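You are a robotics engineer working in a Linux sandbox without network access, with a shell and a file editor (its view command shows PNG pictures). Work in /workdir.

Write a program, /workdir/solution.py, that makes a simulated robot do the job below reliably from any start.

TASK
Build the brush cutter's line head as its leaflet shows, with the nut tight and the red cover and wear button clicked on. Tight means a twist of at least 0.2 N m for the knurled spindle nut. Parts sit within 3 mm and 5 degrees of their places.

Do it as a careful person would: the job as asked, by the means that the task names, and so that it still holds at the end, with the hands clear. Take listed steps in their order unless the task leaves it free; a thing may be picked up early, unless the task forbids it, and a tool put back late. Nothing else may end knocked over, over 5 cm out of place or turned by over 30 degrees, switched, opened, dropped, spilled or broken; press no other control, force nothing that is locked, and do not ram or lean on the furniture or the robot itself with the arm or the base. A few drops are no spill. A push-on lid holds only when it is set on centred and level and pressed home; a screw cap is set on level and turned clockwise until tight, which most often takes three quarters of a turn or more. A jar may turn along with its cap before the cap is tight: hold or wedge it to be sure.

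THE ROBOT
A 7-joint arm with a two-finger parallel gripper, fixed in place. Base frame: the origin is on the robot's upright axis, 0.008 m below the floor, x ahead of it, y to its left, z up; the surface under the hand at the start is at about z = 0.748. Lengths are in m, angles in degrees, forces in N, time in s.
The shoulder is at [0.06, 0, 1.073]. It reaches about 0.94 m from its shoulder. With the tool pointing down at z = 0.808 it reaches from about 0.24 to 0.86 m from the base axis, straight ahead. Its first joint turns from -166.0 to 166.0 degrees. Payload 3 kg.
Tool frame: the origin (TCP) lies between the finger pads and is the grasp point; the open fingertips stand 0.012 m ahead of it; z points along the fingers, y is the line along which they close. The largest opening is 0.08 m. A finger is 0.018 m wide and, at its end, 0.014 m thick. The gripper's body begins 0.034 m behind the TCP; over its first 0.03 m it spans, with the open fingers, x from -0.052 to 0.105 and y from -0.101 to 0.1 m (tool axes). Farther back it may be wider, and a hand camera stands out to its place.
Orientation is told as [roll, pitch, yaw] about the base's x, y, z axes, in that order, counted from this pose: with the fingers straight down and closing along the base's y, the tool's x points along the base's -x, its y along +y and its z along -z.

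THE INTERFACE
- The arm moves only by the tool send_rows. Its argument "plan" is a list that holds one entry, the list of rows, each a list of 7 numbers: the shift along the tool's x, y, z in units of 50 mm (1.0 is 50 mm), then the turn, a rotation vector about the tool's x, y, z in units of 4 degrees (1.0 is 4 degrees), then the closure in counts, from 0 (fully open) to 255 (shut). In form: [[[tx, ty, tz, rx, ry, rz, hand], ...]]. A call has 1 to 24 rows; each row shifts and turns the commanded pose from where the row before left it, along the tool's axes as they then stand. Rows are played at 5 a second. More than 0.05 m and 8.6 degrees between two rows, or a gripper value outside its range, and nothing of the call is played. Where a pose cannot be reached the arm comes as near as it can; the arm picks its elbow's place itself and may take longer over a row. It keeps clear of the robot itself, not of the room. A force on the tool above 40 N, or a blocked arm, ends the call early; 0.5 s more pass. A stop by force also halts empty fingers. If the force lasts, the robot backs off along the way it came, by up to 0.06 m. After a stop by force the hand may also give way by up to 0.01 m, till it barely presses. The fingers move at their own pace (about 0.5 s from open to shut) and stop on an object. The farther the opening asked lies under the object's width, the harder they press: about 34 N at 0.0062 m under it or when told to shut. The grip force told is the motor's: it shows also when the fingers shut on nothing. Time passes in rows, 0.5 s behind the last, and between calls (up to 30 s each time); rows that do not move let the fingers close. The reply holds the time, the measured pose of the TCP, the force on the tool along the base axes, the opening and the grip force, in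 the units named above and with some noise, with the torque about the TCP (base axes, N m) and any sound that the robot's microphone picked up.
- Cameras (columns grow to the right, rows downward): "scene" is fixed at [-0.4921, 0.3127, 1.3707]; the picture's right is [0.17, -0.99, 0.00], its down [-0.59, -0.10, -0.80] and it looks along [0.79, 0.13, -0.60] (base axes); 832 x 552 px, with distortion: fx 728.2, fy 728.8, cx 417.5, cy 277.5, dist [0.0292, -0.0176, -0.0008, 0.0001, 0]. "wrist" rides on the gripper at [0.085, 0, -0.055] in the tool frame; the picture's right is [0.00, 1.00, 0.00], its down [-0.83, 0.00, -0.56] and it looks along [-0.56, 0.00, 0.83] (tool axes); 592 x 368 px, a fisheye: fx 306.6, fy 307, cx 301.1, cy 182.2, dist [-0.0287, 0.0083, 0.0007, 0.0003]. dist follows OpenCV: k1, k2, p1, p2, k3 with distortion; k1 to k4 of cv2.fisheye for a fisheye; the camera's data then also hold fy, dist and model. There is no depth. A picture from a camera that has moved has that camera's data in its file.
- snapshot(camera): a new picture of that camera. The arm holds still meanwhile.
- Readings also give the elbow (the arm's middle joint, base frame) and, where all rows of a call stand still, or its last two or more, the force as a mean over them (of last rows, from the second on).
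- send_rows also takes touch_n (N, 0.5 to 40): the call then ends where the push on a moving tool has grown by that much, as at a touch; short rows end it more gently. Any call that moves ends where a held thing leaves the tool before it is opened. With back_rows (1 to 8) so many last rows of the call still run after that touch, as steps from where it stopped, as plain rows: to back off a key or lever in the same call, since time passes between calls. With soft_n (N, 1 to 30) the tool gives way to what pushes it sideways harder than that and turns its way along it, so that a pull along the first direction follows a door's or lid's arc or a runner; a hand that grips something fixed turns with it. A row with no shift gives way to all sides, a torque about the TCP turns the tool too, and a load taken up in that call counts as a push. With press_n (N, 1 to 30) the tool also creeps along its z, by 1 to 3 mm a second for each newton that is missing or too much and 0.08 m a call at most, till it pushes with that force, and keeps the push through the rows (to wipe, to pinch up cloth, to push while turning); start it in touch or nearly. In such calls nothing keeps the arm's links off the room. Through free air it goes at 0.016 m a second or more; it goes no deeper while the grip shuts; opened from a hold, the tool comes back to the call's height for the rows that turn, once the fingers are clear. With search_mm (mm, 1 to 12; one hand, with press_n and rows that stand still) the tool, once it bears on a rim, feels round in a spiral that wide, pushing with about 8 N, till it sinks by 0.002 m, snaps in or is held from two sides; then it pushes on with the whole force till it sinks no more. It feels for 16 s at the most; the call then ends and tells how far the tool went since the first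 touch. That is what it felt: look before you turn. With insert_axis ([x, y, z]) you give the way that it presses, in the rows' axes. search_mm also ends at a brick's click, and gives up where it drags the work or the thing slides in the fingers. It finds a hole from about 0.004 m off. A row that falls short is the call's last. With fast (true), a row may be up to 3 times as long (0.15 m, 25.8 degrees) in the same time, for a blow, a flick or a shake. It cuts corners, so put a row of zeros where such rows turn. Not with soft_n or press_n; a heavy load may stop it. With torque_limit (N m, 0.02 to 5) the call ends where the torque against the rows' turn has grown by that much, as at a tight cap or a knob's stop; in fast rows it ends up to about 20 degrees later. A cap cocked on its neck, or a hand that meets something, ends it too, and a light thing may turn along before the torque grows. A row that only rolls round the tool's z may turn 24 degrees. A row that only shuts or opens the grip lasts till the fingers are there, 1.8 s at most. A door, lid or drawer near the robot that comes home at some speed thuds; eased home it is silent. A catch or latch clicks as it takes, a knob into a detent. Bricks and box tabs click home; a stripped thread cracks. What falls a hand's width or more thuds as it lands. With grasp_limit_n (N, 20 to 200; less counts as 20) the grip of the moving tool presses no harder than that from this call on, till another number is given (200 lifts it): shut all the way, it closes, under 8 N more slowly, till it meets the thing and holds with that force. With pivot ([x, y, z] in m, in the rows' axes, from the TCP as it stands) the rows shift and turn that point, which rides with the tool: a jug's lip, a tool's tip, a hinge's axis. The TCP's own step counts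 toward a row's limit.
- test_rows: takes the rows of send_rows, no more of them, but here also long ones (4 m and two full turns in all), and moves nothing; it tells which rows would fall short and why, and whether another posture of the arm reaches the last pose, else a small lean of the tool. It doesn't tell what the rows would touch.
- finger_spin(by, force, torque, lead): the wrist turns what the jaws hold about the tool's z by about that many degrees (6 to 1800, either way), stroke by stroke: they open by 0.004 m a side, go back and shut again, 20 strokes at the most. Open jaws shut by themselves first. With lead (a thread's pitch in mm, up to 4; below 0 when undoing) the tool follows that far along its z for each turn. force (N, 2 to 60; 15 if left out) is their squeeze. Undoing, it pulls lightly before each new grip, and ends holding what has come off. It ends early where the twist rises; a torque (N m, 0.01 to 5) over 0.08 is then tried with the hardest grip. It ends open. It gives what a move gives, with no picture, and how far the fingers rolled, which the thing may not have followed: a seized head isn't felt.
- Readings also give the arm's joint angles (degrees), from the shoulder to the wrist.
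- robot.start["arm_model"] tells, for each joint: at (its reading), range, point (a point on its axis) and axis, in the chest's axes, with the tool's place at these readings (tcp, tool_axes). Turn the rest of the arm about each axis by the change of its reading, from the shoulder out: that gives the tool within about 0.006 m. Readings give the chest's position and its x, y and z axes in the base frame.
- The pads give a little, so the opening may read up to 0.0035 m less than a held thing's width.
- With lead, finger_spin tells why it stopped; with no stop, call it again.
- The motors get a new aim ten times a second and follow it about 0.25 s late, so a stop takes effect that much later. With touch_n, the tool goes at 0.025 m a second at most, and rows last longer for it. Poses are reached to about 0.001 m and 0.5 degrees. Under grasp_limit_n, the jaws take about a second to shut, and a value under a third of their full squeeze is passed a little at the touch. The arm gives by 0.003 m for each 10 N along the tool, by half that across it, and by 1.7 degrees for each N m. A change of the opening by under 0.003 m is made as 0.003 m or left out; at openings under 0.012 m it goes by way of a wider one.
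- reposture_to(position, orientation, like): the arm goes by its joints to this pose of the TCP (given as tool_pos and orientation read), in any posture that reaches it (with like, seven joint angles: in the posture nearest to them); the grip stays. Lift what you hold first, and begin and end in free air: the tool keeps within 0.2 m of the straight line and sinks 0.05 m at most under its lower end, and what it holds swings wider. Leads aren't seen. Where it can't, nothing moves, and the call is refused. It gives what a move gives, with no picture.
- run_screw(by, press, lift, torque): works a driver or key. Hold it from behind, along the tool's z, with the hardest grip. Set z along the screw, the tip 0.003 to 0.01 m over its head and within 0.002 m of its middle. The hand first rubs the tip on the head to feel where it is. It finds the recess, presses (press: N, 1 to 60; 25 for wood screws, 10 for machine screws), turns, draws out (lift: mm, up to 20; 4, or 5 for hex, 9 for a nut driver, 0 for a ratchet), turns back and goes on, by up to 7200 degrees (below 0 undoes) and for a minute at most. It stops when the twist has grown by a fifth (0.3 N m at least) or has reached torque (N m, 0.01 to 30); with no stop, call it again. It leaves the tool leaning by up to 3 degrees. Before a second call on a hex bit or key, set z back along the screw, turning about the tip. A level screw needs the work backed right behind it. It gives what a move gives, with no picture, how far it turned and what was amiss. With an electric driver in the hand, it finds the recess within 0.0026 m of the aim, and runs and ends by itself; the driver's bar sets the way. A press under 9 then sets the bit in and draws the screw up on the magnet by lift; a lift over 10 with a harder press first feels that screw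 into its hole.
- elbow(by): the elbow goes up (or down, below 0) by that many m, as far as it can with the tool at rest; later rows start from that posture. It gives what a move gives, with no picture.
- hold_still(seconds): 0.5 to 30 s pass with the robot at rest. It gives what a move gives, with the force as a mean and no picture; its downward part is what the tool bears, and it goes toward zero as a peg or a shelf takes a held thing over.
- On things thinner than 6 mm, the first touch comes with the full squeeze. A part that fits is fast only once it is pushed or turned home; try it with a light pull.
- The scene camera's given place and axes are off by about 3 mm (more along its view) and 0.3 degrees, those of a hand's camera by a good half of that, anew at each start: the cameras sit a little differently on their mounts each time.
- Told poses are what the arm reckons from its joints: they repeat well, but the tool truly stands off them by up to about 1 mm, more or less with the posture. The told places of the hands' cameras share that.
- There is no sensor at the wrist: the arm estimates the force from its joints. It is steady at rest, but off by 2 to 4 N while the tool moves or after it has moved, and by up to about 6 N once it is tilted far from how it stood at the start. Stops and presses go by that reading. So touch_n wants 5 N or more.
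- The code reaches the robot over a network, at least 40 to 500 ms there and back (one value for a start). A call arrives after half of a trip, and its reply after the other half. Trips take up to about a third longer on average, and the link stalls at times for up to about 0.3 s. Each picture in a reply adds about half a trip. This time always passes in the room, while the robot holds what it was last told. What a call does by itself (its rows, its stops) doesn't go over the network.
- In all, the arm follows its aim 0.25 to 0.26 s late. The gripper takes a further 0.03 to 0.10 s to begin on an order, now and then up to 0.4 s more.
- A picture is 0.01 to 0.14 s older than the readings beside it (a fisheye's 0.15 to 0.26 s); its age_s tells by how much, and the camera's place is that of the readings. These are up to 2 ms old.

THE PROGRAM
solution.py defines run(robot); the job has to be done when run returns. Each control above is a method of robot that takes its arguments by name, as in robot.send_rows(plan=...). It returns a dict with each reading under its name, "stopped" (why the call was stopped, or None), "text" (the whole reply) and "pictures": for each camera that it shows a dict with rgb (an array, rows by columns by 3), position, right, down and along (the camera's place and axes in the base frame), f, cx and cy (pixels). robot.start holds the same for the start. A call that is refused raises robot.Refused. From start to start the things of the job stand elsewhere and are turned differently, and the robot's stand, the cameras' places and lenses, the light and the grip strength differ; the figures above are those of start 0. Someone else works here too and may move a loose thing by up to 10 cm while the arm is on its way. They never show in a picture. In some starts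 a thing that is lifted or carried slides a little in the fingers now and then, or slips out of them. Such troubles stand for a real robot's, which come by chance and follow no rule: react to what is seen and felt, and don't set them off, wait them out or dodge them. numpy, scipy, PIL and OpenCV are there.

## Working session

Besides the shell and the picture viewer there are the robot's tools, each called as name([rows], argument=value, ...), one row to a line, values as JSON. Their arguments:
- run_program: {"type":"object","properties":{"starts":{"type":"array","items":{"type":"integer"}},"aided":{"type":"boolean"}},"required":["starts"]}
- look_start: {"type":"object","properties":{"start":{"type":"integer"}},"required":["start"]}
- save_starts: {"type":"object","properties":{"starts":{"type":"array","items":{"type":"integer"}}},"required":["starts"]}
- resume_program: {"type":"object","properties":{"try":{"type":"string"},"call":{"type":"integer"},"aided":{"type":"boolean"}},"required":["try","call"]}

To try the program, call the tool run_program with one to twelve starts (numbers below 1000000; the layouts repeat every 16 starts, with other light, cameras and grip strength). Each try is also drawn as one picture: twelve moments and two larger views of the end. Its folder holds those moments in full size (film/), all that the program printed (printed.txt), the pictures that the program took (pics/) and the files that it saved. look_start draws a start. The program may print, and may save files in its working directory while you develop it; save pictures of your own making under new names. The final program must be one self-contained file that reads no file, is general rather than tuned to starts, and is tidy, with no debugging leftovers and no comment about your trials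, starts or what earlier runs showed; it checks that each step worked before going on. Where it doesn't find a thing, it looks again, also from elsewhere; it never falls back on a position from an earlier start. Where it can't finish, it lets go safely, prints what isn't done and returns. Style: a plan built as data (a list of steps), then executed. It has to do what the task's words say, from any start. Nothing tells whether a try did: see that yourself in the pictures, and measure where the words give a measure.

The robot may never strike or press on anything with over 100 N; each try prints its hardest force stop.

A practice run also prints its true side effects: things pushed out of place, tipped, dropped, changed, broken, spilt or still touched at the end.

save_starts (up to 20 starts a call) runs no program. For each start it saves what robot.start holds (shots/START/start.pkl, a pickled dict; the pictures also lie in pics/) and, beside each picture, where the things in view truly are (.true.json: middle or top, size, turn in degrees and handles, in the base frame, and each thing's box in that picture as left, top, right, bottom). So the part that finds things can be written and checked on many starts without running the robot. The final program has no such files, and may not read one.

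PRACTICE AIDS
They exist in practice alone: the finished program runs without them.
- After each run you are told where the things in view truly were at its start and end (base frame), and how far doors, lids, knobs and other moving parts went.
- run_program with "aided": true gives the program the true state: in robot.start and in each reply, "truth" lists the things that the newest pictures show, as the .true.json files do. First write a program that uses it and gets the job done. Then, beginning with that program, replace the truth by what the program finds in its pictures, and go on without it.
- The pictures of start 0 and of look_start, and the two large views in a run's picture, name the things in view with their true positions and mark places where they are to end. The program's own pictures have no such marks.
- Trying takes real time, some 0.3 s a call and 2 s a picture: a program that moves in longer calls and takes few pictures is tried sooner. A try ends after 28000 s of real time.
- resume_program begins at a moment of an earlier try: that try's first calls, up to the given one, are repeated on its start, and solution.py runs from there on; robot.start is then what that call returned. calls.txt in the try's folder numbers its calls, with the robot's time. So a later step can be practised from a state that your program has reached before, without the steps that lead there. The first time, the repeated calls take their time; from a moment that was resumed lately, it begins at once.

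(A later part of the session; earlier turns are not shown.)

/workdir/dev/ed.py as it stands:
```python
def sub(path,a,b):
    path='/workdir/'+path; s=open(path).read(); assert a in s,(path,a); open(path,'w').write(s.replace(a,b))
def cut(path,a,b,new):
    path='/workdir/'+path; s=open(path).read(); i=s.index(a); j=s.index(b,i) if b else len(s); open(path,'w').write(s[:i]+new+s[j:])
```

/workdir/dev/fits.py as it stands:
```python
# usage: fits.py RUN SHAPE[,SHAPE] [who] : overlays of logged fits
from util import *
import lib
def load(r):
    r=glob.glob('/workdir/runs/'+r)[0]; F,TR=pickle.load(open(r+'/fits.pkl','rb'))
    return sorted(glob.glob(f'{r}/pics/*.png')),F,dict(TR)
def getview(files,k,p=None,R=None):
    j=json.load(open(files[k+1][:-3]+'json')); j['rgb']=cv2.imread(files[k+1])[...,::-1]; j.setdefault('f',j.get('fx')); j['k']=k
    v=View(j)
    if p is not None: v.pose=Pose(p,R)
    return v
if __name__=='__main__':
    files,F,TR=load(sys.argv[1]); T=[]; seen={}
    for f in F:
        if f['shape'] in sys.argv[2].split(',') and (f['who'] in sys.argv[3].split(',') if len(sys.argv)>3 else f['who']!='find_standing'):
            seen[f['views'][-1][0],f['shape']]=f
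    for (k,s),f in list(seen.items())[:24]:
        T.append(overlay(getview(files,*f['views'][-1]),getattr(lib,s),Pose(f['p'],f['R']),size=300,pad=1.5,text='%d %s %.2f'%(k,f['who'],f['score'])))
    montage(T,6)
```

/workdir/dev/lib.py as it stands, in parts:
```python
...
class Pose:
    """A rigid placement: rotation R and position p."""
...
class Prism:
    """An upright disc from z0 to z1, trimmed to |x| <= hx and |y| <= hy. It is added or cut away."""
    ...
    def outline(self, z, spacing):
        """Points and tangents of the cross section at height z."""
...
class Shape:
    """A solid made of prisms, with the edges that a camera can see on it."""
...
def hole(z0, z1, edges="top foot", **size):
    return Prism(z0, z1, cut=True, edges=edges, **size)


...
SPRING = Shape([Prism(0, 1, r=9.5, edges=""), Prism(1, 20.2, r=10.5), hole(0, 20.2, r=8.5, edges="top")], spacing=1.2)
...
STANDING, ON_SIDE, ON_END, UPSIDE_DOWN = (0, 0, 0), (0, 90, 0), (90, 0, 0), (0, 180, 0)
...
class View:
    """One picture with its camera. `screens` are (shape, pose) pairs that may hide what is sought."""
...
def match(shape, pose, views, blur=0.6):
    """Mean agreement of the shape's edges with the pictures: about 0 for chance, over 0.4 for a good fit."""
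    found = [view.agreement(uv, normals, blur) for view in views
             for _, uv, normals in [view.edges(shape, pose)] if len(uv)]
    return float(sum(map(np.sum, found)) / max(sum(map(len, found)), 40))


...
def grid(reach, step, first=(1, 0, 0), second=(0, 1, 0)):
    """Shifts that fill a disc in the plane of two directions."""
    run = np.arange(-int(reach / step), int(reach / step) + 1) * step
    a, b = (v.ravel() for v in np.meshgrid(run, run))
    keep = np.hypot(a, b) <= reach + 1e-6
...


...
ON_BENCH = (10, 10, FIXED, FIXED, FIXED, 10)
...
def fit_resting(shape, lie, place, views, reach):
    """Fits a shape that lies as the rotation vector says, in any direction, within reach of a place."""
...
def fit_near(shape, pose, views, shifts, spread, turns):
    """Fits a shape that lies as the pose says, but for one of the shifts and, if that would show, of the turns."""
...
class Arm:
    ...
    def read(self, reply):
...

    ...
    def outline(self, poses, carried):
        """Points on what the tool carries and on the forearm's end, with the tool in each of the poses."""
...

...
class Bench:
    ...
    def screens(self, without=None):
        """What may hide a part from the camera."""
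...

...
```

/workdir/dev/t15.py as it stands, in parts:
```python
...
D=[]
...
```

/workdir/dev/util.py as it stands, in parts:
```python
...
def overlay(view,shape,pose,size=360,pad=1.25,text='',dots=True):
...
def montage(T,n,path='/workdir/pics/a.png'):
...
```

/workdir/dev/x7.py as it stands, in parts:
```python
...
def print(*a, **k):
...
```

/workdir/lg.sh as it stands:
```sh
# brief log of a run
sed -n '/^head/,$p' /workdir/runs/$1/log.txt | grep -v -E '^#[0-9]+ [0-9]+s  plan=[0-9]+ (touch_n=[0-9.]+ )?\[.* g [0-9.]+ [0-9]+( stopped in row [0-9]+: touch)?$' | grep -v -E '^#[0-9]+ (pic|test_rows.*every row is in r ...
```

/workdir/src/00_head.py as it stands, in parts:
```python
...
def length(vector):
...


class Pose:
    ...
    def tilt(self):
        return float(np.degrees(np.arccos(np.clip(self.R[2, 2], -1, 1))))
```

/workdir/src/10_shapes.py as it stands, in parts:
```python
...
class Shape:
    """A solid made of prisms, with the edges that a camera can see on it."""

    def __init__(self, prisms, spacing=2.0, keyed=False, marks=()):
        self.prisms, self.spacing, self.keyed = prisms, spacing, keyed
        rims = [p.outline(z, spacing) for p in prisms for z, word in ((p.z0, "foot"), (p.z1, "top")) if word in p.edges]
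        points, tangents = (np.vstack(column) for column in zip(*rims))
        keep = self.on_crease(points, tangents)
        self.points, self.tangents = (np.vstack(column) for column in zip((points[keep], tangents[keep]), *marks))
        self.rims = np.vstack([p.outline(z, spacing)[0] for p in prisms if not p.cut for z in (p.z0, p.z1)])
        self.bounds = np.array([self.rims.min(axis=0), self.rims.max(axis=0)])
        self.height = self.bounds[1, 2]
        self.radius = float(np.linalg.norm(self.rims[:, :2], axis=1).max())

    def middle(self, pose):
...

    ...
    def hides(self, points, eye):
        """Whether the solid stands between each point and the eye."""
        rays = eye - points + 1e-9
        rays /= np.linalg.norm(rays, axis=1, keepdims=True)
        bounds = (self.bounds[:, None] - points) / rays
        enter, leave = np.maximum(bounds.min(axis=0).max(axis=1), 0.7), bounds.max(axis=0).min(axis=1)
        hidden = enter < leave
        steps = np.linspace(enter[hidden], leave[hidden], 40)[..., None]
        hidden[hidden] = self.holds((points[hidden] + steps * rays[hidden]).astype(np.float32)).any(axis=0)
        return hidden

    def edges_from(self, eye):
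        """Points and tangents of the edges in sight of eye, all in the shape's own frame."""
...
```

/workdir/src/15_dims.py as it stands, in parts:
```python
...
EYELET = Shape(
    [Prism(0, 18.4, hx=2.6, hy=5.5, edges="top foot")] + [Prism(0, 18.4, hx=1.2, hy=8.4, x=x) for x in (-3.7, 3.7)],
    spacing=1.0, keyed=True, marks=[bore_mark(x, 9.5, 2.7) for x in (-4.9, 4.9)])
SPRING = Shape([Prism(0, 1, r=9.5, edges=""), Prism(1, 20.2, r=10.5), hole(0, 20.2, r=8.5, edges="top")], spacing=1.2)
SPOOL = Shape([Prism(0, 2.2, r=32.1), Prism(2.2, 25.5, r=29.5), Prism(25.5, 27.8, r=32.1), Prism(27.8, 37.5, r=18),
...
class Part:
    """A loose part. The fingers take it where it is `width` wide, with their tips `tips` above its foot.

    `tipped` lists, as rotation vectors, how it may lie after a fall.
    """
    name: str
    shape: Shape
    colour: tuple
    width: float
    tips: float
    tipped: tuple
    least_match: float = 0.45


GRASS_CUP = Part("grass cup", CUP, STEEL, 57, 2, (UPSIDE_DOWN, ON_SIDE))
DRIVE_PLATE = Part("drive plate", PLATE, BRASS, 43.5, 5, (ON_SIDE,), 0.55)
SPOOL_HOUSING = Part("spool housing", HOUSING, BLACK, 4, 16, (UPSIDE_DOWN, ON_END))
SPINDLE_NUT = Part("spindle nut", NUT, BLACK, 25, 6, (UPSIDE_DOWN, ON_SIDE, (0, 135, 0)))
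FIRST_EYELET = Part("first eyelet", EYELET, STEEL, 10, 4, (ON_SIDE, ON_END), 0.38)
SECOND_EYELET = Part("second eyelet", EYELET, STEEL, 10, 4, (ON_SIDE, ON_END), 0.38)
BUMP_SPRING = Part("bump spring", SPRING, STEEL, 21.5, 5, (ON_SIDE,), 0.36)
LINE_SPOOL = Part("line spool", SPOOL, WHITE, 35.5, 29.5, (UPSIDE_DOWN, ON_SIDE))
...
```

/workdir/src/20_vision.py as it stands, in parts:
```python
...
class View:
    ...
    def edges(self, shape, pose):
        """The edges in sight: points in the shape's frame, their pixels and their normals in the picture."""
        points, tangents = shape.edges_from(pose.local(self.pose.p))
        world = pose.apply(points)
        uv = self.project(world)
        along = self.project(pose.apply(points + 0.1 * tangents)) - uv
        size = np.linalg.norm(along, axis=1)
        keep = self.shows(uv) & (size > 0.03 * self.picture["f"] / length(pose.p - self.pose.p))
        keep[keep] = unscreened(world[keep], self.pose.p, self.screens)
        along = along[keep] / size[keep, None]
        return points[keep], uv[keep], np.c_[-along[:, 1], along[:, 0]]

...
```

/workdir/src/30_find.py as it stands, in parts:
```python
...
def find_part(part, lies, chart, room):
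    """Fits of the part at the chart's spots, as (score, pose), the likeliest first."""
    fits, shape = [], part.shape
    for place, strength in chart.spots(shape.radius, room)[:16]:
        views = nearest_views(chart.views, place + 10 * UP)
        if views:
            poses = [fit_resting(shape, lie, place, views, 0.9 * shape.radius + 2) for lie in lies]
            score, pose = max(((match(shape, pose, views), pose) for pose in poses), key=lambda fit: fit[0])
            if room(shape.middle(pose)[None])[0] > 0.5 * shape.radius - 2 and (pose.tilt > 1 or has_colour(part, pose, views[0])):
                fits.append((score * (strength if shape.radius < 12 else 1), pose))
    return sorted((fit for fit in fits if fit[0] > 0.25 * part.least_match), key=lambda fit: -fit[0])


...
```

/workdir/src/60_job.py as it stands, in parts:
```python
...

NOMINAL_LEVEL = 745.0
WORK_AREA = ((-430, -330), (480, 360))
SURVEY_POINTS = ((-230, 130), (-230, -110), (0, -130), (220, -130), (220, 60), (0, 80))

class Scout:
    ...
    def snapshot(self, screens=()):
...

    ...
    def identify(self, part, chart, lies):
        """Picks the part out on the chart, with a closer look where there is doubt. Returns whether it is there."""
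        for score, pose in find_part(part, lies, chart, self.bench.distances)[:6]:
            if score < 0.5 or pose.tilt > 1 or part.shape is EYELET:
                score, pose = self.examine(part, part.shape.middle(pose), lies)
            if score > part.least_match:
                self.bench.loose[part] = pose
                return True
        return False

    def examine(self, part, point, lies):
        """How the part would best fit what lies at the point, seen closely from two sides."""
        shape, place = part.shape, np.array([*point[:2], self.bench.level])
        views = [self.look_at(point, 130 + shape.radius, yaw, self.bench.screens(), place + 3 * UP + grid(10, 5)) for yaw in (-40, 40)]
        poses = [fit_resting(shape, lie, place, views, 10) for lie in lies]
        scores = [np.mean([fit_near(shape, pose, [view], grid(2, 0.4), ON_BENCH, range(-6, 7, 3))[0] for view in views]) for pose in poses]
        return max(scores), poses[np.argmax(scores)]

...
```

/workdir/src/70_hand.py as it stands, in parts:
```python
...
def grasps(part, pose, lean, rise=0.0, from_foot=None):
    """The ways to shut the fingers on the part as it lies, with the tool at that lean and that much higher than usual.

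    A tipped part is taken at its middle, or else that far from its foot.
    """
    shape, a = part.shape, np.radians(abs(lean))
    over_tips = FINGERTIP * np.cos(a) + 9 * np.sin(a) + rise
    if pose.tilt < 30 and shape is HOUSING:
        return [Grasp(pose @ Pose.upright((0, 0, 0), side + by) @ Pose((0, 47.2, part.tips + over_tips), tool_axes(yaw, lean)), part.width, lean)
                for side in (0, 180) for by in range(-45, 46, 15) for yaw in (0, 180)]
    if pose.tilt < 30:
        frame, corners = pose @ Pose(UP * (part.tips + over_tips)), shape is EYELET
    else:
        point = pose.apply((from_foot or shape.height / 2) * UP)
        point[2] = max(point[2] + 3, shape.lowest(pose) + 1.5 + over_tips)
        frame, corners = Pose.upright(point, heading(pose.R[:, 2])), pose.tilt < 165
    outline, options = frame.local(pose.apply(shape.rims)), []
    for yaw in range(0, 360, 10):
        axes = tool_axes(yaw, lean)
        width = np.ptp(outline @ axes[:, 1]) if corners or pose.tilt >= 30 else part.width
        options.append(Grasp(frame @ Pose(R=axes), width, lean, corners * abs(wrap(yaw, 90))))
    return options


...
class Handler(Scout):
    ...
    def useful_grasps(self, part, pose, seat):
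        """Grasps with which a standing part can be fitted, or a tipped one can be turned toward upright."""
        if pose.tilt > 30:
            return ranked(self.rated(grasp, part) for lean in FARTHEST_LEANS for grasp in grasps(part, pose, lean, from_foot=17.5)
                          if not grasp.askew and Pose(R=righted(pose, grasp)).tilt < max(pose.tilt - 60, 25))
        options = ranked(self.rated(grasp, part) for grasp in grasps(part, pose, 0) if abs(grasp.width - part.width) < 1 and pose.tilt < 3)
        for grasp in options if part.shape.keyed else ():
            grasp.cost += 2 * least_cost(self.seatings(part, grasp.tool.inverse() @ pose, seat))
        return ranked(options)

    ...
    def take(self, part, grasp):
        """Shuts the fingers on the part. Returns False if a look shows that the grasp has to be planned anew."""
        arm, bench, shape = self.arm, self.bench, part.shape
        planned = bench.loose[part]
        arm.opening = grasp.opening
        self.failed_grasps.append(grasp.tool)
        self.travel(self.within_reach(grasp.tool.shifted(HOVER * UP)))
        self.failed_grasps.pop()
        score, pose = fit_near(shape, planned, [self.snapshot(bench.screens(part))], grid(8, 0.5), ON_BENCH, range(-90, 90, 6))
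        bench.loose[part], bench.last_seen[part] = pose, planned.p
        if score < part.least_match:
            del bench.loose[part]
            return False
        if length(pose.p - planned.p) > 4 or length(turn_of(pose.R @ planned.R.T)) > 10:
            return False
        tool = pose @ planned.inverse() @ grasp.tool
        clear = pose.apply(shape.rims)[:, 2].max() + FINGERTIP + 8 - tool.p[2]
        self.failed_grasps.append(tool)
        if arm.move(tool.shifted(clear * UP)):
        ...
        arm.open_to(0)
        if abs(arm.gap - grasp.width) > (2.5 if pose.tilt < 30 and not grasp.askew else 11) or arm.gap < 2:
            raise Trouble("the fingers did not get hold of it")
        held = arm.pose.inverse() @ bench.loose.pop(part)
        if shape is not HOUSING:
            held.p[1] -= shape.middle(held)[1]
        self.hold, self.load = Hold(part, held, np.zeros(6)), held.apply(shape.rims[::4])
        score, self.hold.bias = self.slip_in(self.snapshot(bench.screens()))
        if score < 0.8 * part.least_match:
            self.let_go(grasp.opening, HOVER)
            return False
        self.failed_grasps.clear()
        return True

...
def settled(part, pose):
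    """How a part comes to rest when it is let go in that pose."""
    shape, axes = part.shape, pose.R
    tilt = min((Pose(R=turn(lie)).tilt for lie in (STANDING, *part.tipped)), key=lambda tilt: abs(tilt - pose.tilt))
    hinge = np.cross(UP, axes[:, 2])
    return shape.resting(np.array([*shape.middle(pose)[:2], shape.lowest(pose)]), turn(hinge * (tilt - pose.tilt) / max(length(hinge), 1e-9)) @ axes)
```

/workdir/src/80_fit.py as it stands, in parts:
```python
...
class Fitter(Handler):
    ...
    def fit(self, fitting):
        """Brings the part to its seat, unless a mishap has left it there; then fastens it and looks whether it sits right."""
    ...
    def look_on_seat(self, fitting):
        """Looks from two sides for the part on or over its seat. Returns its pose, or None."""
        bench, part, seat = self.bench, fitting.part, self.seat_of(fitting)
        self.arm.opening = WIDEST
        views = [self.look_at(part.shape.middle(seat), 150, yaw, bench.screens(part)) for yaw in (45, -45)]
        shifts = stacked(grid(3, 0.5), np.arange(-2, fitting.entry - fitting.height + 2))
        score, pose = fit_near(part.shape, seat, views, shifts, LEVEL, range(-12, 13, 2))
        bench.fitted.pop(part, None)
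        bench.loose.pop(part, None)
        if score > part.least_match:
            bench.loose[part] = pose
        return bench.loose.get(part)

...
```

```bash
cd /workdir; for s in 0 5 13; do echo == $s; sh lg.sh 020_start$s | cut -c1-220; done; echo == 7;  sh lg.sh 020_start7 | cut -c1-220 | head -70
```

```text
== 0
head [240.23 510.47 748.1 ] -6.6 [-1.27  2.19 -1.25  0.    0.1   0.16]
EXAMINE first eyelet 17 [137.  95.   9.] 0.59 tilt 0
EXAMINE second eyelet 19 [-172.  221.    9.] 0.59 tilt 0
TAKE first eyelet [137.  96.  -0.] tilt 0 lean 0 twist 33 w 17 cost 14
  bias 21 0.72 [ 0.36  0.14 -0.62 -0.    0.01  0.  ] true [-0.1 -0.8 -0.7] 0
#55 126s  plan=7 [408.6, 572.8, 808.1] [-0.3, 0.1, 53.6] F [-0.2, -1.2, 1.0] Tz 0.05 g 0.0 26 stopped in row 7: the held thing left the tool; the commanded pose is now the measured one
SAY Trying to lay: it slipped out of the fingers.
SEARCH first eyelet
  UNKNOWN line eyelet [152.  87.  10.] tilt 0 pic 24
EXAMINE first eyelet 26 [151.  86.   9.] 0.51 tilt 0
TAKE first eyelet [151.  87.  -0.] tilt 0 lean 0 twist -6 w 17 cost 1
  bias 28 0.66 [ 0.48  0.02 -0.7   0.   -0.07 -0.  ] true [ 0.1 -1.  -0.7] 0
TAKE first eyelet [160.  80.   0.] tilt 0 lean 0 twist -5 w 17 cost 1
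  bias 30 0.70 [-0.01  0.02  0.27 -0.    0.03  0.  ] true [-0.5 -1.1 -0.7] 0
Traceback (most recent call last):
  File "solution.py", line 1616, in run
    try: _run(Spy(robot))
         ~~~~^^^^^^^^^^^^
  File "solution.py", line 1533, in run
    while plan and carry_out(fitter, plan[0]):
                   ~~~~~~~~~^^^^^^^^^^^^^^^^^
  File "solution.py", line 1525, in carry_out
    if attempt(fitter, step):
       ~~~~~~~^^^^^^^^^^^^^^
  File "solution.py", line 1513, in attempt
    step.action(fitter, *step.arguments)
    ~~~~~~~~~~~^^^^^^^^^^^^^^^^^^^^^^^^^
  File "solution.py", line 1627, in lay_down
    if not self.take(part, g): raise Trouble('moved')
           ~~~~~~~~~^^^^^^^^^
  File "solution.py", line 1576, in g
    if before: before(s, *a, **k)
               ~~~~~~^^^^^^^^^^^^
  File "solution.py", line 1585, in <lambda>
    hook(Handler, 'take', before=lambda s, p, g: note('TAKE', p.name, s.bench.head.local(s.bench.loose[p].p).round(), 'tilt %.0f lean %.0f twist %.0f w %.0f cost %.0f' % (s.bench.loose[p].tilt, g.lean, s.arm.twist(g.tool
                                                                                                                                                                                                  ^^^^^^
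AttributeError: 'NoneType' object has no attribute 'lean'

SAY CRASH
== 5
head [560.61 251.7  743.6 ] -46.2 [-1.76  1.81  3.63  0.03 -0.01  0.05]
EXAMINE first eyelet 17 [ 11. -72.   9.] 0.66 tilt 0
EXAMINE second eyelet 19 [177.  -5.   9.] 0.54 tilt 0
TAKE first eyelet [ 11. -71.   0.] tilt 0 lean 33 twist -50 w 10 cost 84
  bias 21 0.72 [-0.05 -0.14 -0.92 -0.   -0.    0.  ] true [ 1.5  0.2 -1.2] 2
LAID first eyelet
SEARCH first eyelet
  UNKNOWN line eyelet [ 104. -141.    8.] tilt 90 pic 24
EXAMINE first eyelet 26 [ 105. -143.    8.] 0.03 tilt 90
EXAMINE first eyelet 28 [ 269. -227.    8.] 0.23 tilt 90
EXAMINE first eyelet 36 [ 143. -176.    8.] 0.49 tilt 90
TAKE first eyelet [ 135. -171.    8.] tilt 90 lean 33 twist 101 w 10 cost 43
  bias 38 0.48 [ 0.4   0.14 -0.51 -0.    0.07  0.  ] true [-1.1 -0.2  0.7] 90
TAKE first eyelet [ 160. -160.    0.] tilt 0 lean 0 twist 41 w 10 cost 7
  bias 40 0.64 [-0.   -0.07 -0.67  0.    0.05  0.  ] true [-0.7  0.2 -0.2] 0
FETCHED first eyelet
TAKE second eyelet [177.  -4.  -0.] tilt 0 lean 0 twist -19 w 10 cost 2
  bias 42 0.60 [ 0.38  0.26 -0.39  0.   -0.03 -0.  ] true [ 0.1  0.3 -0.2] 0
TAKE second eyelet [180.  -0.   0.] tilt 0 lean 0 twist 1 w 10 cost 0
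  bias 44 0.59 [ 0.34  0.11 -1.61 -0.    0.06 -0.  ] true [-0.3  0.3 -0.2] 0
Traceback (most recent call last):
  File "solution.py", line 1616, in run
    try: _run(Spy(robot))
         ~~~~^^^^^^^^^^^^
  File "solution.py", line 1533, in run
    while plan and carry_out(fitter, plan[0]):
                   ~~~~~~~~~^^^^^^^^^^^^^^^^^
  File "solution.py", line 1525, in carry_out
    if attempt(fitter, step):
       ~~~~~~~^^^^^^^^^^^^^^
  File "solution.py", line 1513, in attempt
    step.action(fitter, *step.arguments)
    ~~~~~~~~~~~^^^^^^^^^^^^^^^^^^^^^^^^^
  File "solution.py", line 1627, in lay_down
    if not self.take(part, g): raise Trouble('moved')
           ~~~~~~~~~^^^^^^^^^
  File "solution.py", line 1576, in g
    if before: before(s, *a, **k)
               ~~~~~~^^^^^^^^^^^^
  File "solution.py", line 1585, in <lambda>
    hook(Handler, 'take', before=lambda s, p, g: note('TAKE', p.name, s.bench.head.local(s.bench.loose[p].p).round(), 'tilt %.0f lean %.0f twist %.0f w %.0f cost %.0f' % (s.bench.loose[p].tilt, g.lean, s.arm.twist(g.tool
                                                                                                                                                                                                  ^^^^^^
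AttributeError: 'NoneType' object has no attribute 'lean'

SAY CRASH
== 13
head [226.68 584.91 742.9 ] -0.6 [-0.29  1.74  3.05  0.12 -0.01  0.  ]
EXAMINE wear button 17 [-112.  -50.    7.] 0.80 tilt 0
EXAMINE bump spring 19 [303. -39.  10.] 0.56 tilt 0
EXAMINE first eyelet 21 [-298.   69.    9.] 0.51 tilt 0
EXAMINE second eyelet 23 [-229.  -82.    9.] 0.54 tilt 0
TAKE first eyelet [-299.   70.    0.] tilt 0 lean 33 twist -3 w 10 cost 33
  bias 25 0.96 [-0.07  0.41 -0.75  0.   -0.01 -0.  ] true [-0.2 -0.7 -0.9] 0
LAID first eyelet
SEARCH first eyelet
  UNKNOWN line eyelet [-242.   80.    8.] tilt 90 pic 28
EXAMINE first eyelet 30 [-242.   80.    8.] 0.49 tilt 90
TAKE first eyelet [-250.   77.    8.] tilt 90 lean 0 twist 12 w 18 cost 1
  bias 32 0.73 [-0.44  0.15 -0.1  -0.   -0.05  0.  ] true [-0.3 -0.7 -0.7] 90
TAKE first eyelet [-247.   86.    8.] tilt 90 lean 33 twist 43 w 10 cost 65
  bias 34 0.37 [-0.38  0.45 -0.15 -0.    0.    0.  ] true [ 0.1 -0.5 -0.9] 90
TAKE first eyelet [-240.   80.    0.] tilt 0 lean 0 twist -38 w 10 cost 6
  bias 36 0.69 [-0.3   0.09  0.22  0.   -0.1  -0.  ] true [-0.  -0.5 -0.9] 180
FETCHED first eyelet
#125 test_rows would fall short: row 11, 12, 13 (row 11: the arm would meet the robot's body; short by 0.005 m and 3.0 degrees; another posture of the arm reaches the last pose)
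TAKE second eyelet [-231.  -81.    0.] tilt 0 lean -48 twist -81 w 17 cost 56
  bias 38 0.73 [-1.26 -0.61  1.03  0.    0.2  -0.  ] true None None
#133 test_rows would fall short: row 11, 12, 13 (row 11: the arm would meet the robot's body; short by 0.001 m and 6.0 degrees; another posture of the arm reaches the last pose)
LAID second eyelet
SEARCH second eyelet
EXAMINE second eyelet 43 [-238.  -81.    5.] 0.67 tilt 90
TAKE second eyelet [-235.  -89.    5.] tilt 90 lean -48 twist 18 w 17 cost 56
  bias 45 1.10 [-0.42 -0.16 -0.46  0.   -0.   -0.  ] true None None
#159 test_rows would fall short: row 14 (row 14: joint 2, 7 at its end (1 is at the shoulder); short by 0.001 m and 3.0 degrees; another posture of the arm reaches the last pose)
#160 test_rows would fall short: row 15, 16, 17 (row 15: the arm would meet the robot's body; short by 0.001 m and 4.0 degrees; another posture of the arm reaches the last pose)
#161 test_rows would fall short: row 16, 17, 18 (row 16: the arm would meet the robot's body; short by 0.002 m and 8.0 degrees; another posture of the arm reaches the last pose)
TAKE second eyelet [-240.  -80.    0.] tilt 0 lean 0 twist -71 w 10 cost 11
  bias 47 0.63 [-0.   -0.02 -0.39  0.    0.   -0.  ] true None None
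FETCHED second eyelet
TAKE bump spring [303. -38.  -0.] tilt 0 lean 33 twist -19 w 22 cost 37
  bias 49 0.42 [-0.67  0.06 -0.33  0.    0.02 -0.  ] true None None
LAID bump spring
SEARCH bump spring
EXAMINE bump spring 54 [234. -39.  10.] 0.39 tilt 90
TAKE bump spring [221. -36.  10.] tilt 90 lean 0 twist 22 w 20 cost 2
  bias 56 0.58 [ 0.13  0.7  -0.86  0.   -0.    0.  ] true None None
TAKE bump spring [234. -32.  10.] tilt 90 lean 33 twist 74 w 21 cost 49
  bias 58 0.42 [-0.5   0.27 -1.11 -0.    0.01 -0.  ] true None None
TAKE bump spring [240. -40.   0.] tilt 0 lean 0 twist 3 w 22 cost 0
  bias 60 0.44 [-0.21 -0.42  0.1   0.    0.11  0.  ] true None None
FETCHED bump spring
SAY The line head is built.
== 7
head [554.09 386.81 730.5 ] -39.7 [-1.92 -0.69  1.31 -0.08 -0.12  0.07]
EXAMINE first eyelet 17 [ 87. -76.   9.] 0.56 tilt 0
EXAMINE second eyelet 19 [-270.  -94.    9.] 0.52 tilt 0
TAKE first eyelet [ 86. -76.   0.] tilt 0 lean 33 twist 77 w 10 cost 52
  bias 21 0.84 [-0.07  0.44 -0.1   0.    0.01 -0.  ] true [-2.  -0.4  0.9] 0
LAID first eyelet
SEARCH first eyelet
  UNKNOWN line eyelet [ 120. -117.    9.] tilt 90 pic 24
EXAMINE first eyelet 26 [ 121. -118.    8.] 0.51 tilt 90
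TAKE first eyelet [ 115. -125.    8.] tilt 90 lean 33 twist 159 w 10 cost 61
  bias 28 0.15 [-0.22  0.58 -0.14 -0.   -0.   -0.  ] true [-0.7 -1.   0.3] 90
SEARCH first eyelet
  UNKNOWN line eyelet [ 121. -118.    9.] tilt 90 pic 31
EXAMINE first eyelet 33 [ 121. -119.    8.] 0.49 tilt 90
TAKE first eyelet [ 115. -126.    8.] tilt 90 lean -48 twist -22 w 10 cost 76
  bias 35 0.69 [-0.39 -0.52  0.56 -0.   -0.02  0.  ] true [-0.5  1.2 -0.7] 90
TAKE first eyelet [ 120. -120.    0.] tilt 0 lean 0 twist -2 w 10 cost 2
  bias 37 0.61 [-0.46  0.29  0.19  0.   -0.07  0.  ] true [-1.   1.6 -0.3] 0
FETCHED first eyelet
TAKE second eyelet [-272.  -94.    0.] tilt 0 lean 33 twist -80 w 17 cost 53
  bias 39 0.96 [ 0.02  0.24 -0.59 -0.   -0.01  0.  ] true [ 0.3  0.4 -0.6] 0
LAID second eyelet
SEARCH second eyelet
  UNKNOWN line eyelet [-198. -114.    6.] tilt 90 pic 42
EXAMINE second eyelet 44 [-197. -115.    5.] 0.70 tilt 90
TAKE second eyelet [-201. -123.    5.] tilt 90 lean 33 twist 148 w 17 cost 58
  bias 46 0.00 [ 0.  0.  0.  0. -0.  0.] true [-1.1 -0.5  0. ] 90
SEARCH second eyelet
  UNKNOWN line eyelet [-198. -115.    6.] tilt 90 pic 49
EXAMINE second eyelet 51 [-197. -116.    5.] 0.66 tilt 90
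TAKE second eyelet [-201. -125.    5.] tilt 90 lean 33 twist 149 w 17 cost 123
  bias 53 0.00 [ 0. -0.  0.  0. -0.  0.] true [-1.  -0.5 -0. ] 90
SEARCH second eyelet
  UNKNOWN line eyelet [-196. -117.    6.] tilt 90 pic 56
EXAMINE second eyelet 58 [-195. -118.    5.] 0.69 tilt 90
TAKE second eyelet [-199. -127.    5.] tilt 90 lean 0 twist -31 w 17 cost 3
  bias 60 0.63 [-0.17  0.34 -0.24  0.    0.18  0.  ] true [-0.7  1.7 -0.6] 90
TAKE second eyelet [-196. -112.    5.] tilt 90 lean 33 twist -32 w 17 cost 36
TAKE second eyelet [-191. -124.    5.] tilt 90 lean 0 twist -27 w 18 cost 3
TAKE second eyelet [-197. -112.    5.] tilt 90 lean 33 twist -33 w 17 cost 36
TAKE second eyelet [-192. -125.    5.] tilt 90 lean 0 twist -32 w 18 cost 3
TAKE second eyelet [-204. -130.    5.] tilt 90 lean 33 twist 150 w 17 cost 89
  bias 66 0.00 [-0. -0.  0.  0. -0.  0.] true [-1.6 -0.5  0.3] 90
SAY Trying to stand: it could not be taken the right way.
SEARCH second eyelet
  UNKNOWN line eyelet [-200. -121.    6.] tilt 90 pic 69
EXAMINE second eyelet 71 [-199. -122.    5.] 0.68 tilt 90
TAKE second eyelet [-203. -131.    5.] tilt 90 lean 33 twist 151 w 17 cost 136
  bias 73 0.00 [-0. -0.  0.  0. -0. -0.] true [-1.5 -0.8  0.3] 90
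SEARCH second eyelet
  UNKNOWN line eyelet [-200. -121.    6.] tilt 90 pic 76
EXAMINE second eyelet 78 [-198. -123.    5.] 0.67 tilt 90
TAKE second eyelet [-202. -132.    5.] tilt 90 lean 0 twist -28 w 17 cost 3
  bias 80 0.73 [-0.48  0.16 -0.37  0.    0.11 -0.  ] true [-1.5  1.1 -0.6] 90
TAKE second eyelet [-197. -111.    5.] tilt 90 lean 33 twist -29 w 17 cost 39
TAKE second eyelet [-191. -125.    5.] tilt 90 lean 0 twist -24 w 18 cost 2
TAKE second eyelet [-197. -112.    5.] tilt 90 lean 33 twist -29 w 17 cost 39
  bias 84 0.70 [-1.38  0.32 -1.13  0.    0.2  -0.  ] true [-0.7  0.3 -0.3] 90
TAKE second eyelet [-200. -120.    0.] tilt 0 lean 0 twist -58 w 10 cost 9
  bias 86 0.56 [-0.36  0.3   0.31  0.   -0.07  0.  ] true [-1.5  0.7 -0.3] 180
FETCHED second eyelet
TAKE bump spring [-109.  -39.    0.] tilt 0 lean 33 twist -8 w 22 cost 46
  bias 88 0.38 [ 1.99  0.5   3.06  0.   -0.01 -0.  ] true [-3.4  1.1  1.8] 0
LAID bump spring
SEARCH bump spring
  UNKNOWN bump spring [  60. -158.   12.] tilt 90 pic 91
EXAMINE bump spring 93 [  60. -159.   11.] 0.36 tilt 90
EXAMINE bump spring 95 [ 225. -234.   11.] 0.17 tilt 90
EXAMINE bump spring 97 [ -71. -245.   11.] 0.19 tilt 90
EXAMINE bump spring 99 [  96. -308.   11.] 0.08 tilt 90
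```

```bash
cd /workdir; sh lg.sh 020_start7 | cut -c1-220 | tail -n +70 | grep -v -E "0\.[012][0-9] tilt" | head -30; cd dev; python3 t15.py; cat > t18.py <<'E'
from util import *
D=[d for d in pickle.load(open('/tmp/exam.pkl','rb')) if d[2]=='bump spring']
T=[]
for d in D:
    if d[3] in('edge','stand') or d[0]=='020_start13':
        V=[]
        for pic,p,R in d[5]: v=View(pic); v.pose=Pose(p,R); V.append(v)
        pose=fit_resting(SPRING,STANDING if d[3]=='stand' else ON_SIDE,d[4],V,10)
        T+=[overlay(v,SPRING,pose,size=250,text=d[0]+' %.2f'%match(SPRING,pose,[v])) for v in V]
montage(T[-20:],5)
E
python3 t18.py
```

```text
EXAMINE bump spring 109 [  59. -159.   10.] 0.33 tilt 90
EXAMINE bump spring 111 [477. 294.  10.] 0.34 tilt 90
SAY Trying to lay: it is nowhere to be seen.
SEARCH bump spring
  UNKNOWN bump spring [  60. -158.   12.] tilt 90 pic 122
EXAMINE bump spring 124 [  60. -159.   11.] 0.30 tilt 90
EXAMINE bump spring 140 [  59. -158.   11.] 0.34 tilt 90
EXAMINE bump spring 142 [475. 288.  10.] 0.36 tilt 90
SAY Trying to lay: it is nowhere to be seen.
SEARCH bump spring
  UNKNOWN bump spring [  60. -158.   12.] tilt 90 pic 153
EXAMINE bump spring 167 [  59. -159.   10.] 0.32 tilt 90
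SAY Trying to stand: it is nowhere to be seen.
SEARCH bump spring
  UNKNOWN bump spring [  60. -158.   12.] tilt 90 pic 180
EXAMINE bump spring 182 [  60. -159.   11.] 0.32 tilt 90
EXAMINE bump spring 196 [  59. -159.   10.] 0.33 tilt 90
SAY Trying to stand: it is nowhere to be seen.
EXAMINE first eyelet 222 [-199. -121.    9.] 0.53 tilt 0
EXAMINE second eyelet 224 [ 119. -121.    9.] 0.50 tilt 0
SEARCH bump spring
  UNKNOWN bump spring [  60. -158.   12.] tilt 90 pic 227
EXAMINE bump spring 229 [ -71. -246.   11.] 0.35 tilt 90
EXAMINE bump spring 239 [477. 296.  10.] 0.37 tilt 90
SAY Trying to stand: the fingers cannot get at it.
SAY The line head is built.
Counter({('line eyelet', 'stand'): 83, ('line eyelet', 'none'): 55, ('bump spring', 'none'): 33, ('bump spring', 'stand'): 24, ('line eyelet', 'edge'): 21, ('bump spring', 'edge'): 9, ('line eyelet', 'face'): 6, ('bump spring', 'housing'): 4, ('bump spring', 'eyelet'): 2, ('bump spring', 'head'): 1})
```

View /workdir/pics/a.png

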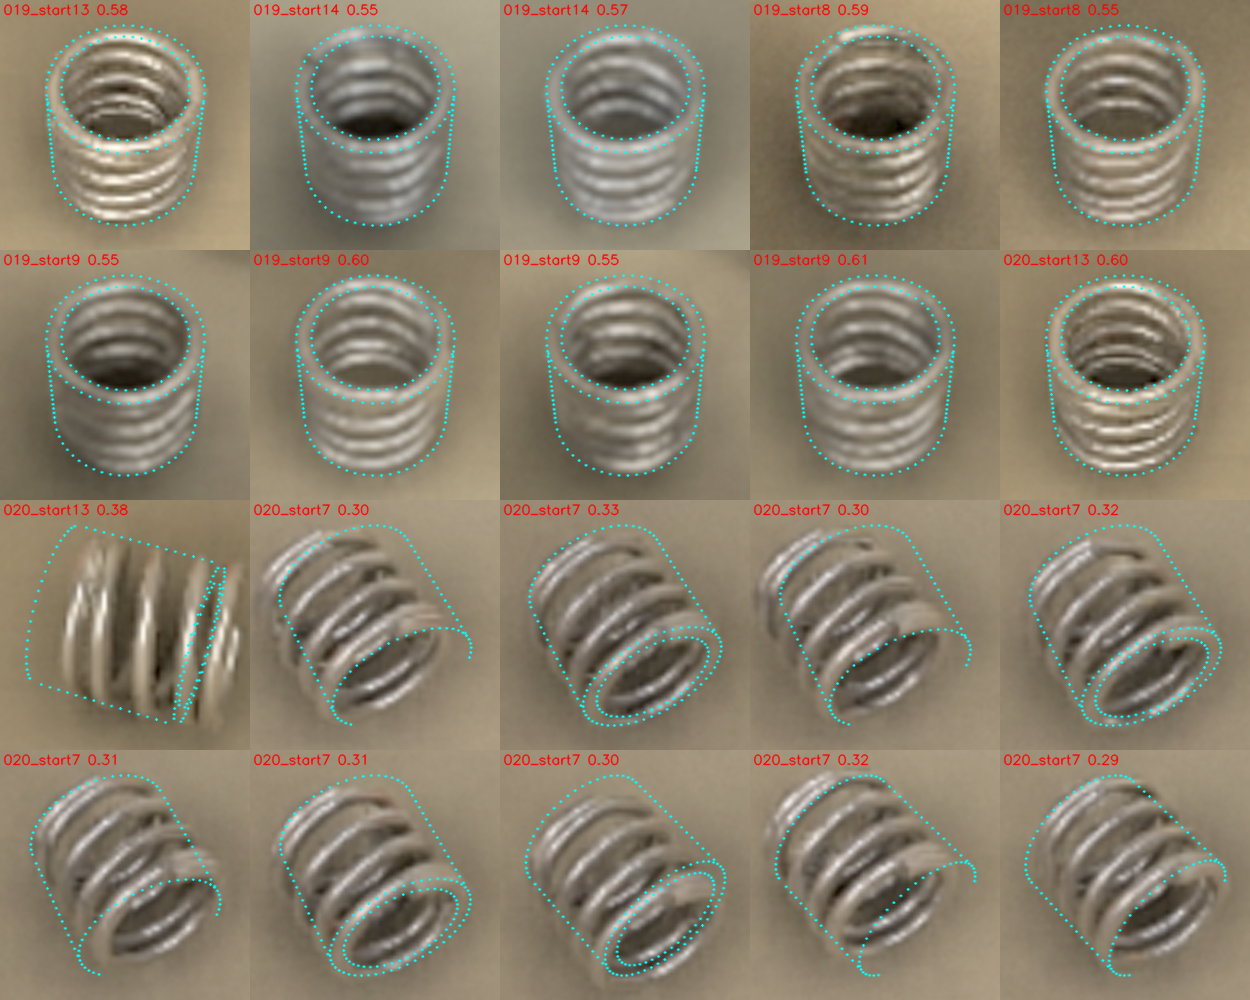

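```bash
cd /workdir/dev; cat > t19.py <<'E'
from util import *
import lib
from multiprocessing import Pool
D=[d for d in pickle.load(open('/tmp/exam.pkl','rb')) if d[2]=='bump spring' or (d[3] in('edge','face','stand') and d[0]>'020')]
def lab(d): return 'edge' if (d[0],d[1])==('020_start13',54) else d[3] if d[2]=='bump spring' else 'eye'+d[3]
def rings(zs,r=10.5): return [Prism(0,1,r=r).outline(z,1.2) for z in zs]
SS=[Shape([Prism(0,20.2,r=10.5,edges=e),hole(0,20.2,r=8.5)],spacing=1.2,marks=rings(zs)) for e,zs in (('top foot side',()),('top foot side',np.arange(2,19,2)),('top foot',np.arange(2,19,2)),('top foot side',(2,18.2)),('top foot side',(2,6,10,14,18.2)))]
def views(d):
    V=[]
    for pic,p,R in d[5]: v=View(pic); v.pose=Pose(p,R); V.append(v)
    return V
def one(d):
    V=views(d); out=[];P=[]
    for S,lie in [(SPRING,STANDING)]+[(S,ON_SIDE) for S in SS]:
        pose=fit_resting(S,lie,d[4],V,10); P.append(pose)
        out.append(np.mean([fit_near(S,pose,[v],grid(2,.4),ON_BENCH,(-6,-3,0,3,6))[0] for v in V]))
    return np.array(out),P
R=Pool(2).map(one,D)
for l in sorted({lab(d) for d in D}):
    A=np.array([r[0] for r,d in zip(R,D) if lab(d)==l]); print(l,len(A),'min',A.min(0),'med',np.median(A,0),'max',A.max(0))
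T=[]
for m in (1,2,4):
  for r,d in [(r,d) for r,d in zip(R,D) if lab(d)=='edge'][:3]:
    T+=[overlay(v,SS[m],r[1][m+1],size=200,text='%d %.2f'%(m,r[0][m+1])) for v in views(d)]
montage(T,6)
E
python3 t19.py
```

```text
edge 10 min [0.19 0.29 0.32 0.33 0.31 0.32] med [0.23 0.35 0.36 0.37 0.34 0.37] max [0.26 0.37 0.4  0.42 0.36 0.4 ]
eyeedge 4 min [0.2  0.18 0.15 0.15 0.16 0.17] med [0.2  0.21 0.16 0.17 0.19 0.17] max [0.21 0.25 0.17 0.18 0.2  0.18]
eyeface 5 min [0.25 0.3  0.17 0.16 0.24 0.18] med [0.27 0.31 0.19 0.18 0.25 0.2 ] max [0.28 0.33 0.19 0.18 0.28 0.2 ]
eyelet 2 min [0.21 0.18 0.17 0.19 0.15 0.18] med [0.23 0.2  0.2  0.21 0.17 0.2 ] max [0.25 0.22 0.22 0.23 0.18 0.21]
eyestand 11 min [0.16 0.13 0.15 0.15 0.17 0.15] med [0.21 0.23 0.18 0.19 0.21 0.19] max [0.24 0.33 0.19 0.22 0.26 0.21]
head 1 min [0.44 0.32 0.21 0.17 0.31 0.24] med [0.44 0.32 0.21 0.17 0.31 0.24] max [0.44 0.32 0.21 0.17 0.31 0.24]
housing 4 min [0.11 0.18 0.12 0.12 0.16 0.12] med [0.11 0.2  0.12 0.12 0.17 0.14] max [0.12 0.21 0.13 0.14 0.18 0.15]
none 32 min [0.04 0.04 0.04 0.04 0.05 0.05] med [0.07 0.13 0.07 0.07 0.1  0.08] max [0.34 0.66 0.28 0.33 0.5  0.37]
stand 24 min [0.51 0.27 0.11 0.08 0.27 0.13] med [0.56 0.35 0.19 0.19 0.33 0.24] max [0.64 0.46 0.28 0.27 0.43 0.28]
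```

View /workdir/pics/a.png

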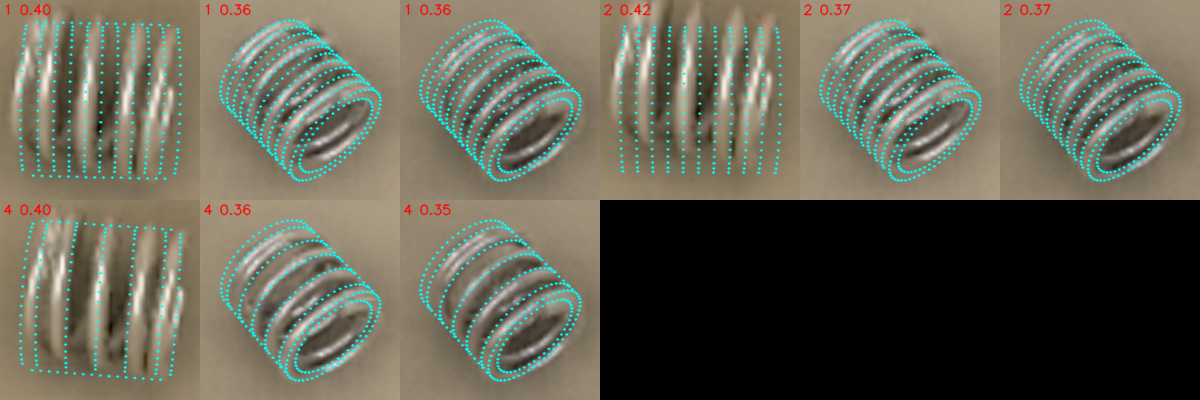

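```bash
cd /workdir/dev && python3 - <<'E'
from ed import *
sub('src/10_shapes.py','''    """A solid made of prisms, with the edges that a camera can see on it."""

    def __init__(self, prisms, spacing=2.0, keyed=False, marks=()):
        self.prisms, self.spacing, self.keyed = prisms, spacing, keyed
''','''    """A solid made of prisms, with the edges that a camera can see on it. Tipped over, it may look like another."""

    def __init__(self, prisms, spacing=2.0, keyed=False, marks=(), when_tipped=None):
        self.prisms, self.spacing, self.keyed, self.when_tipped = prisms, spacing, keyed, when_tipped or self
''')
sub('src/10_shapes.py','''        rays /= np.linalg.norm(rays, axis=1, keepdims=True)
        bounds = (self.bounds[:, None] - points) / rays
        enter, leave = np.maximum(bounds.min(axis=0).max(axis=1), 0.7), bounds.max(axis=0).min(axis=1)
''','''        lengths = np.linalg.norm(rays, axis=1)
        rays /= lengths[:, None]
        bounds = (self.bounds[:, None] - points) / rays
        enter, leave = np.maximum(bounds.min(axis=0).max(axis=1), 0.7), np.minimum(bounds.max(axis=0).min(axis=1), lengths)
''')
sub('src/20_vision.py','shape.edges_from(pose.local','(shape.when_tipped if pose.tipped else shape).edges_from(pose.local')
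sub('src/00_head.py','''-1, 1))))
''','''-1, 1))))

    @property
    def tipped(self):
        return self.tilt > 30
''')
sub('src/15_dims.py','''hole(0, 20.2, r=8.5, edges="top")], spacing=1.2)''','''hole(0, 20.2, r=8.5, edges="top")], spacing=1.2,
               when_tipped=COILS)''')
sub('src/15_dims.py','''SPRING = Shape([Prism(0, 1,''','''COILS = Shape([Prism(0, 20.2, r=10.5), hole(0, 20.2, r=8.5)], spacing=1.2,
              marks=[Prism(0, 20.2, r=10.5).outline(z, 1.2) for z in range(2, 19, 2)])
SPRING = Shape([Prism(0, 1,''')
sub('src/15_dims.py','''    `tipped` lists, as rotation vectors, how it may lie after a fall.
''','''    `lies` lists, as rotation vectors, how it may lie after a fall. `least_match` tells how well it has to
    match the pictures to count as seen: standing, and tipped over.
''')
sub('src/15_dims.py','''    tipped: tuple
    least_match: float = 0.45
''','''    lies: tuple
    least_match: tuple = (0.45, 0.4)

    def margin(self, score, pose):
        return score - self.least_match[pose.tipped]
''')
sub('src/15_dims.py','(ON_SIDE,), 0.55)','(ON_SIDE,), (0.55, 0.45))')
sub('src/15_dims.py','ON_END), 0.38)','ON_END), (0.38, 0.38))')
sub('src/15_dims.py','(ON_SIDE,), 0.36)','(ON_SIDE,), (0.38, 0.26))')
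sub('src/30_find.py','0.25 * part.least_match','0.25 * part.least_match[fit[1].tipped]')
sub('src/30_find.py','pose.tilt > 1 or','pose.tipped or')
cut('src/60_job.py','''        for score, pose in find_part(''','''    def examine(''','''        best = 0.0, None
        for score, pose in find_part(part, lies, chart, self.bench.distances)[:6]:
            if length((pose.p - self.arm.shoulder)[:2]) > FARTHEST_REACH:
                continue
            if score < 0.55 or pose.tipped or part.shape is EYELET:
                score, pose = self.examine(part, part.shape.middle(pose), lies)
            best = max(best, (part.margin(score, pose), pose), key=lambda fit: fit[0])
            if best[0] > 0.07:
                break
        if best[1]:
            self.bench.loose[part] = best[1]
        return part in self.bench.loose

''')
sub('src/60_job.py','NOMINAL_LEVEL = 745.0\n','NOMINAL_LEVEL = 745.0\nFARTHEST_REACH = 920.0\n')
sub('src/60_job.py','*part.tipped','*part.lies')
sub('src/70_hand.py','*part.tipped','*part.lies')
sub('src/70_hand.py','''        score, pose = fit_near(shape, planned, [self.snapshot(bench.screens(part))], grid(8, 0.5), ON_BENCH, range(-90, 90, 6))
''','''        turns = range(-30, 31, 6) if planned.tipped else range(-90, 90, 6)
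        score, pose = fit_near(shape, planned, [self.snapshot(bench.screens(part))], grid(8, 0.5), ON_BENCH, turns)
''')
sub('src/70_hand.py','if score < part.least_match:','if part.margin(score, pose) < 0:')
sub('src/70_hand.py','if score < 0.8 * part.least_match:','if shape is EYELET and not pose.tipped and part.margin(score, pose) < 0:')
sub('src/80_fit.py','if score > part.least_match:','if part.margin(score, pose) > 0:')
s=open('/workdir/src/70_hand.py').read()
s=s.replace('pose.tilt < 30','not pose.tipped').replace('pose.tilt > 30','pose.tipped').replace('pose.tilt >= 30','pose.tipped')
s=s.replace('(2.5 if not pose.tipped and not grasp.askew else 11)','(11 if pose.tipped or grasp.askew else 2.5)')
open('/workdir/src/70_hand.py','w').write(s)
E
cd ..; sh mk.sh dev/x7.py; grep -n "least_match" src/*.py | cut -c1-150
```

```text
src/15_dims.py:53:    `lies` lists, as rotation vectors, how it may lie after a fall. `least_match` tells how well it has to
src/15_dims.py:62:    least_match: tuple = (0.45, 0.4)
src/15_dims.py:65:        return score - self.least_match[pose.tipped]
src/30_find.py:112:    return sorted((fit for fit in fits if fit[0] > 0.25 * part.least_match[fit[1].tipped]), key=lambda fit: -fit[0])
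```

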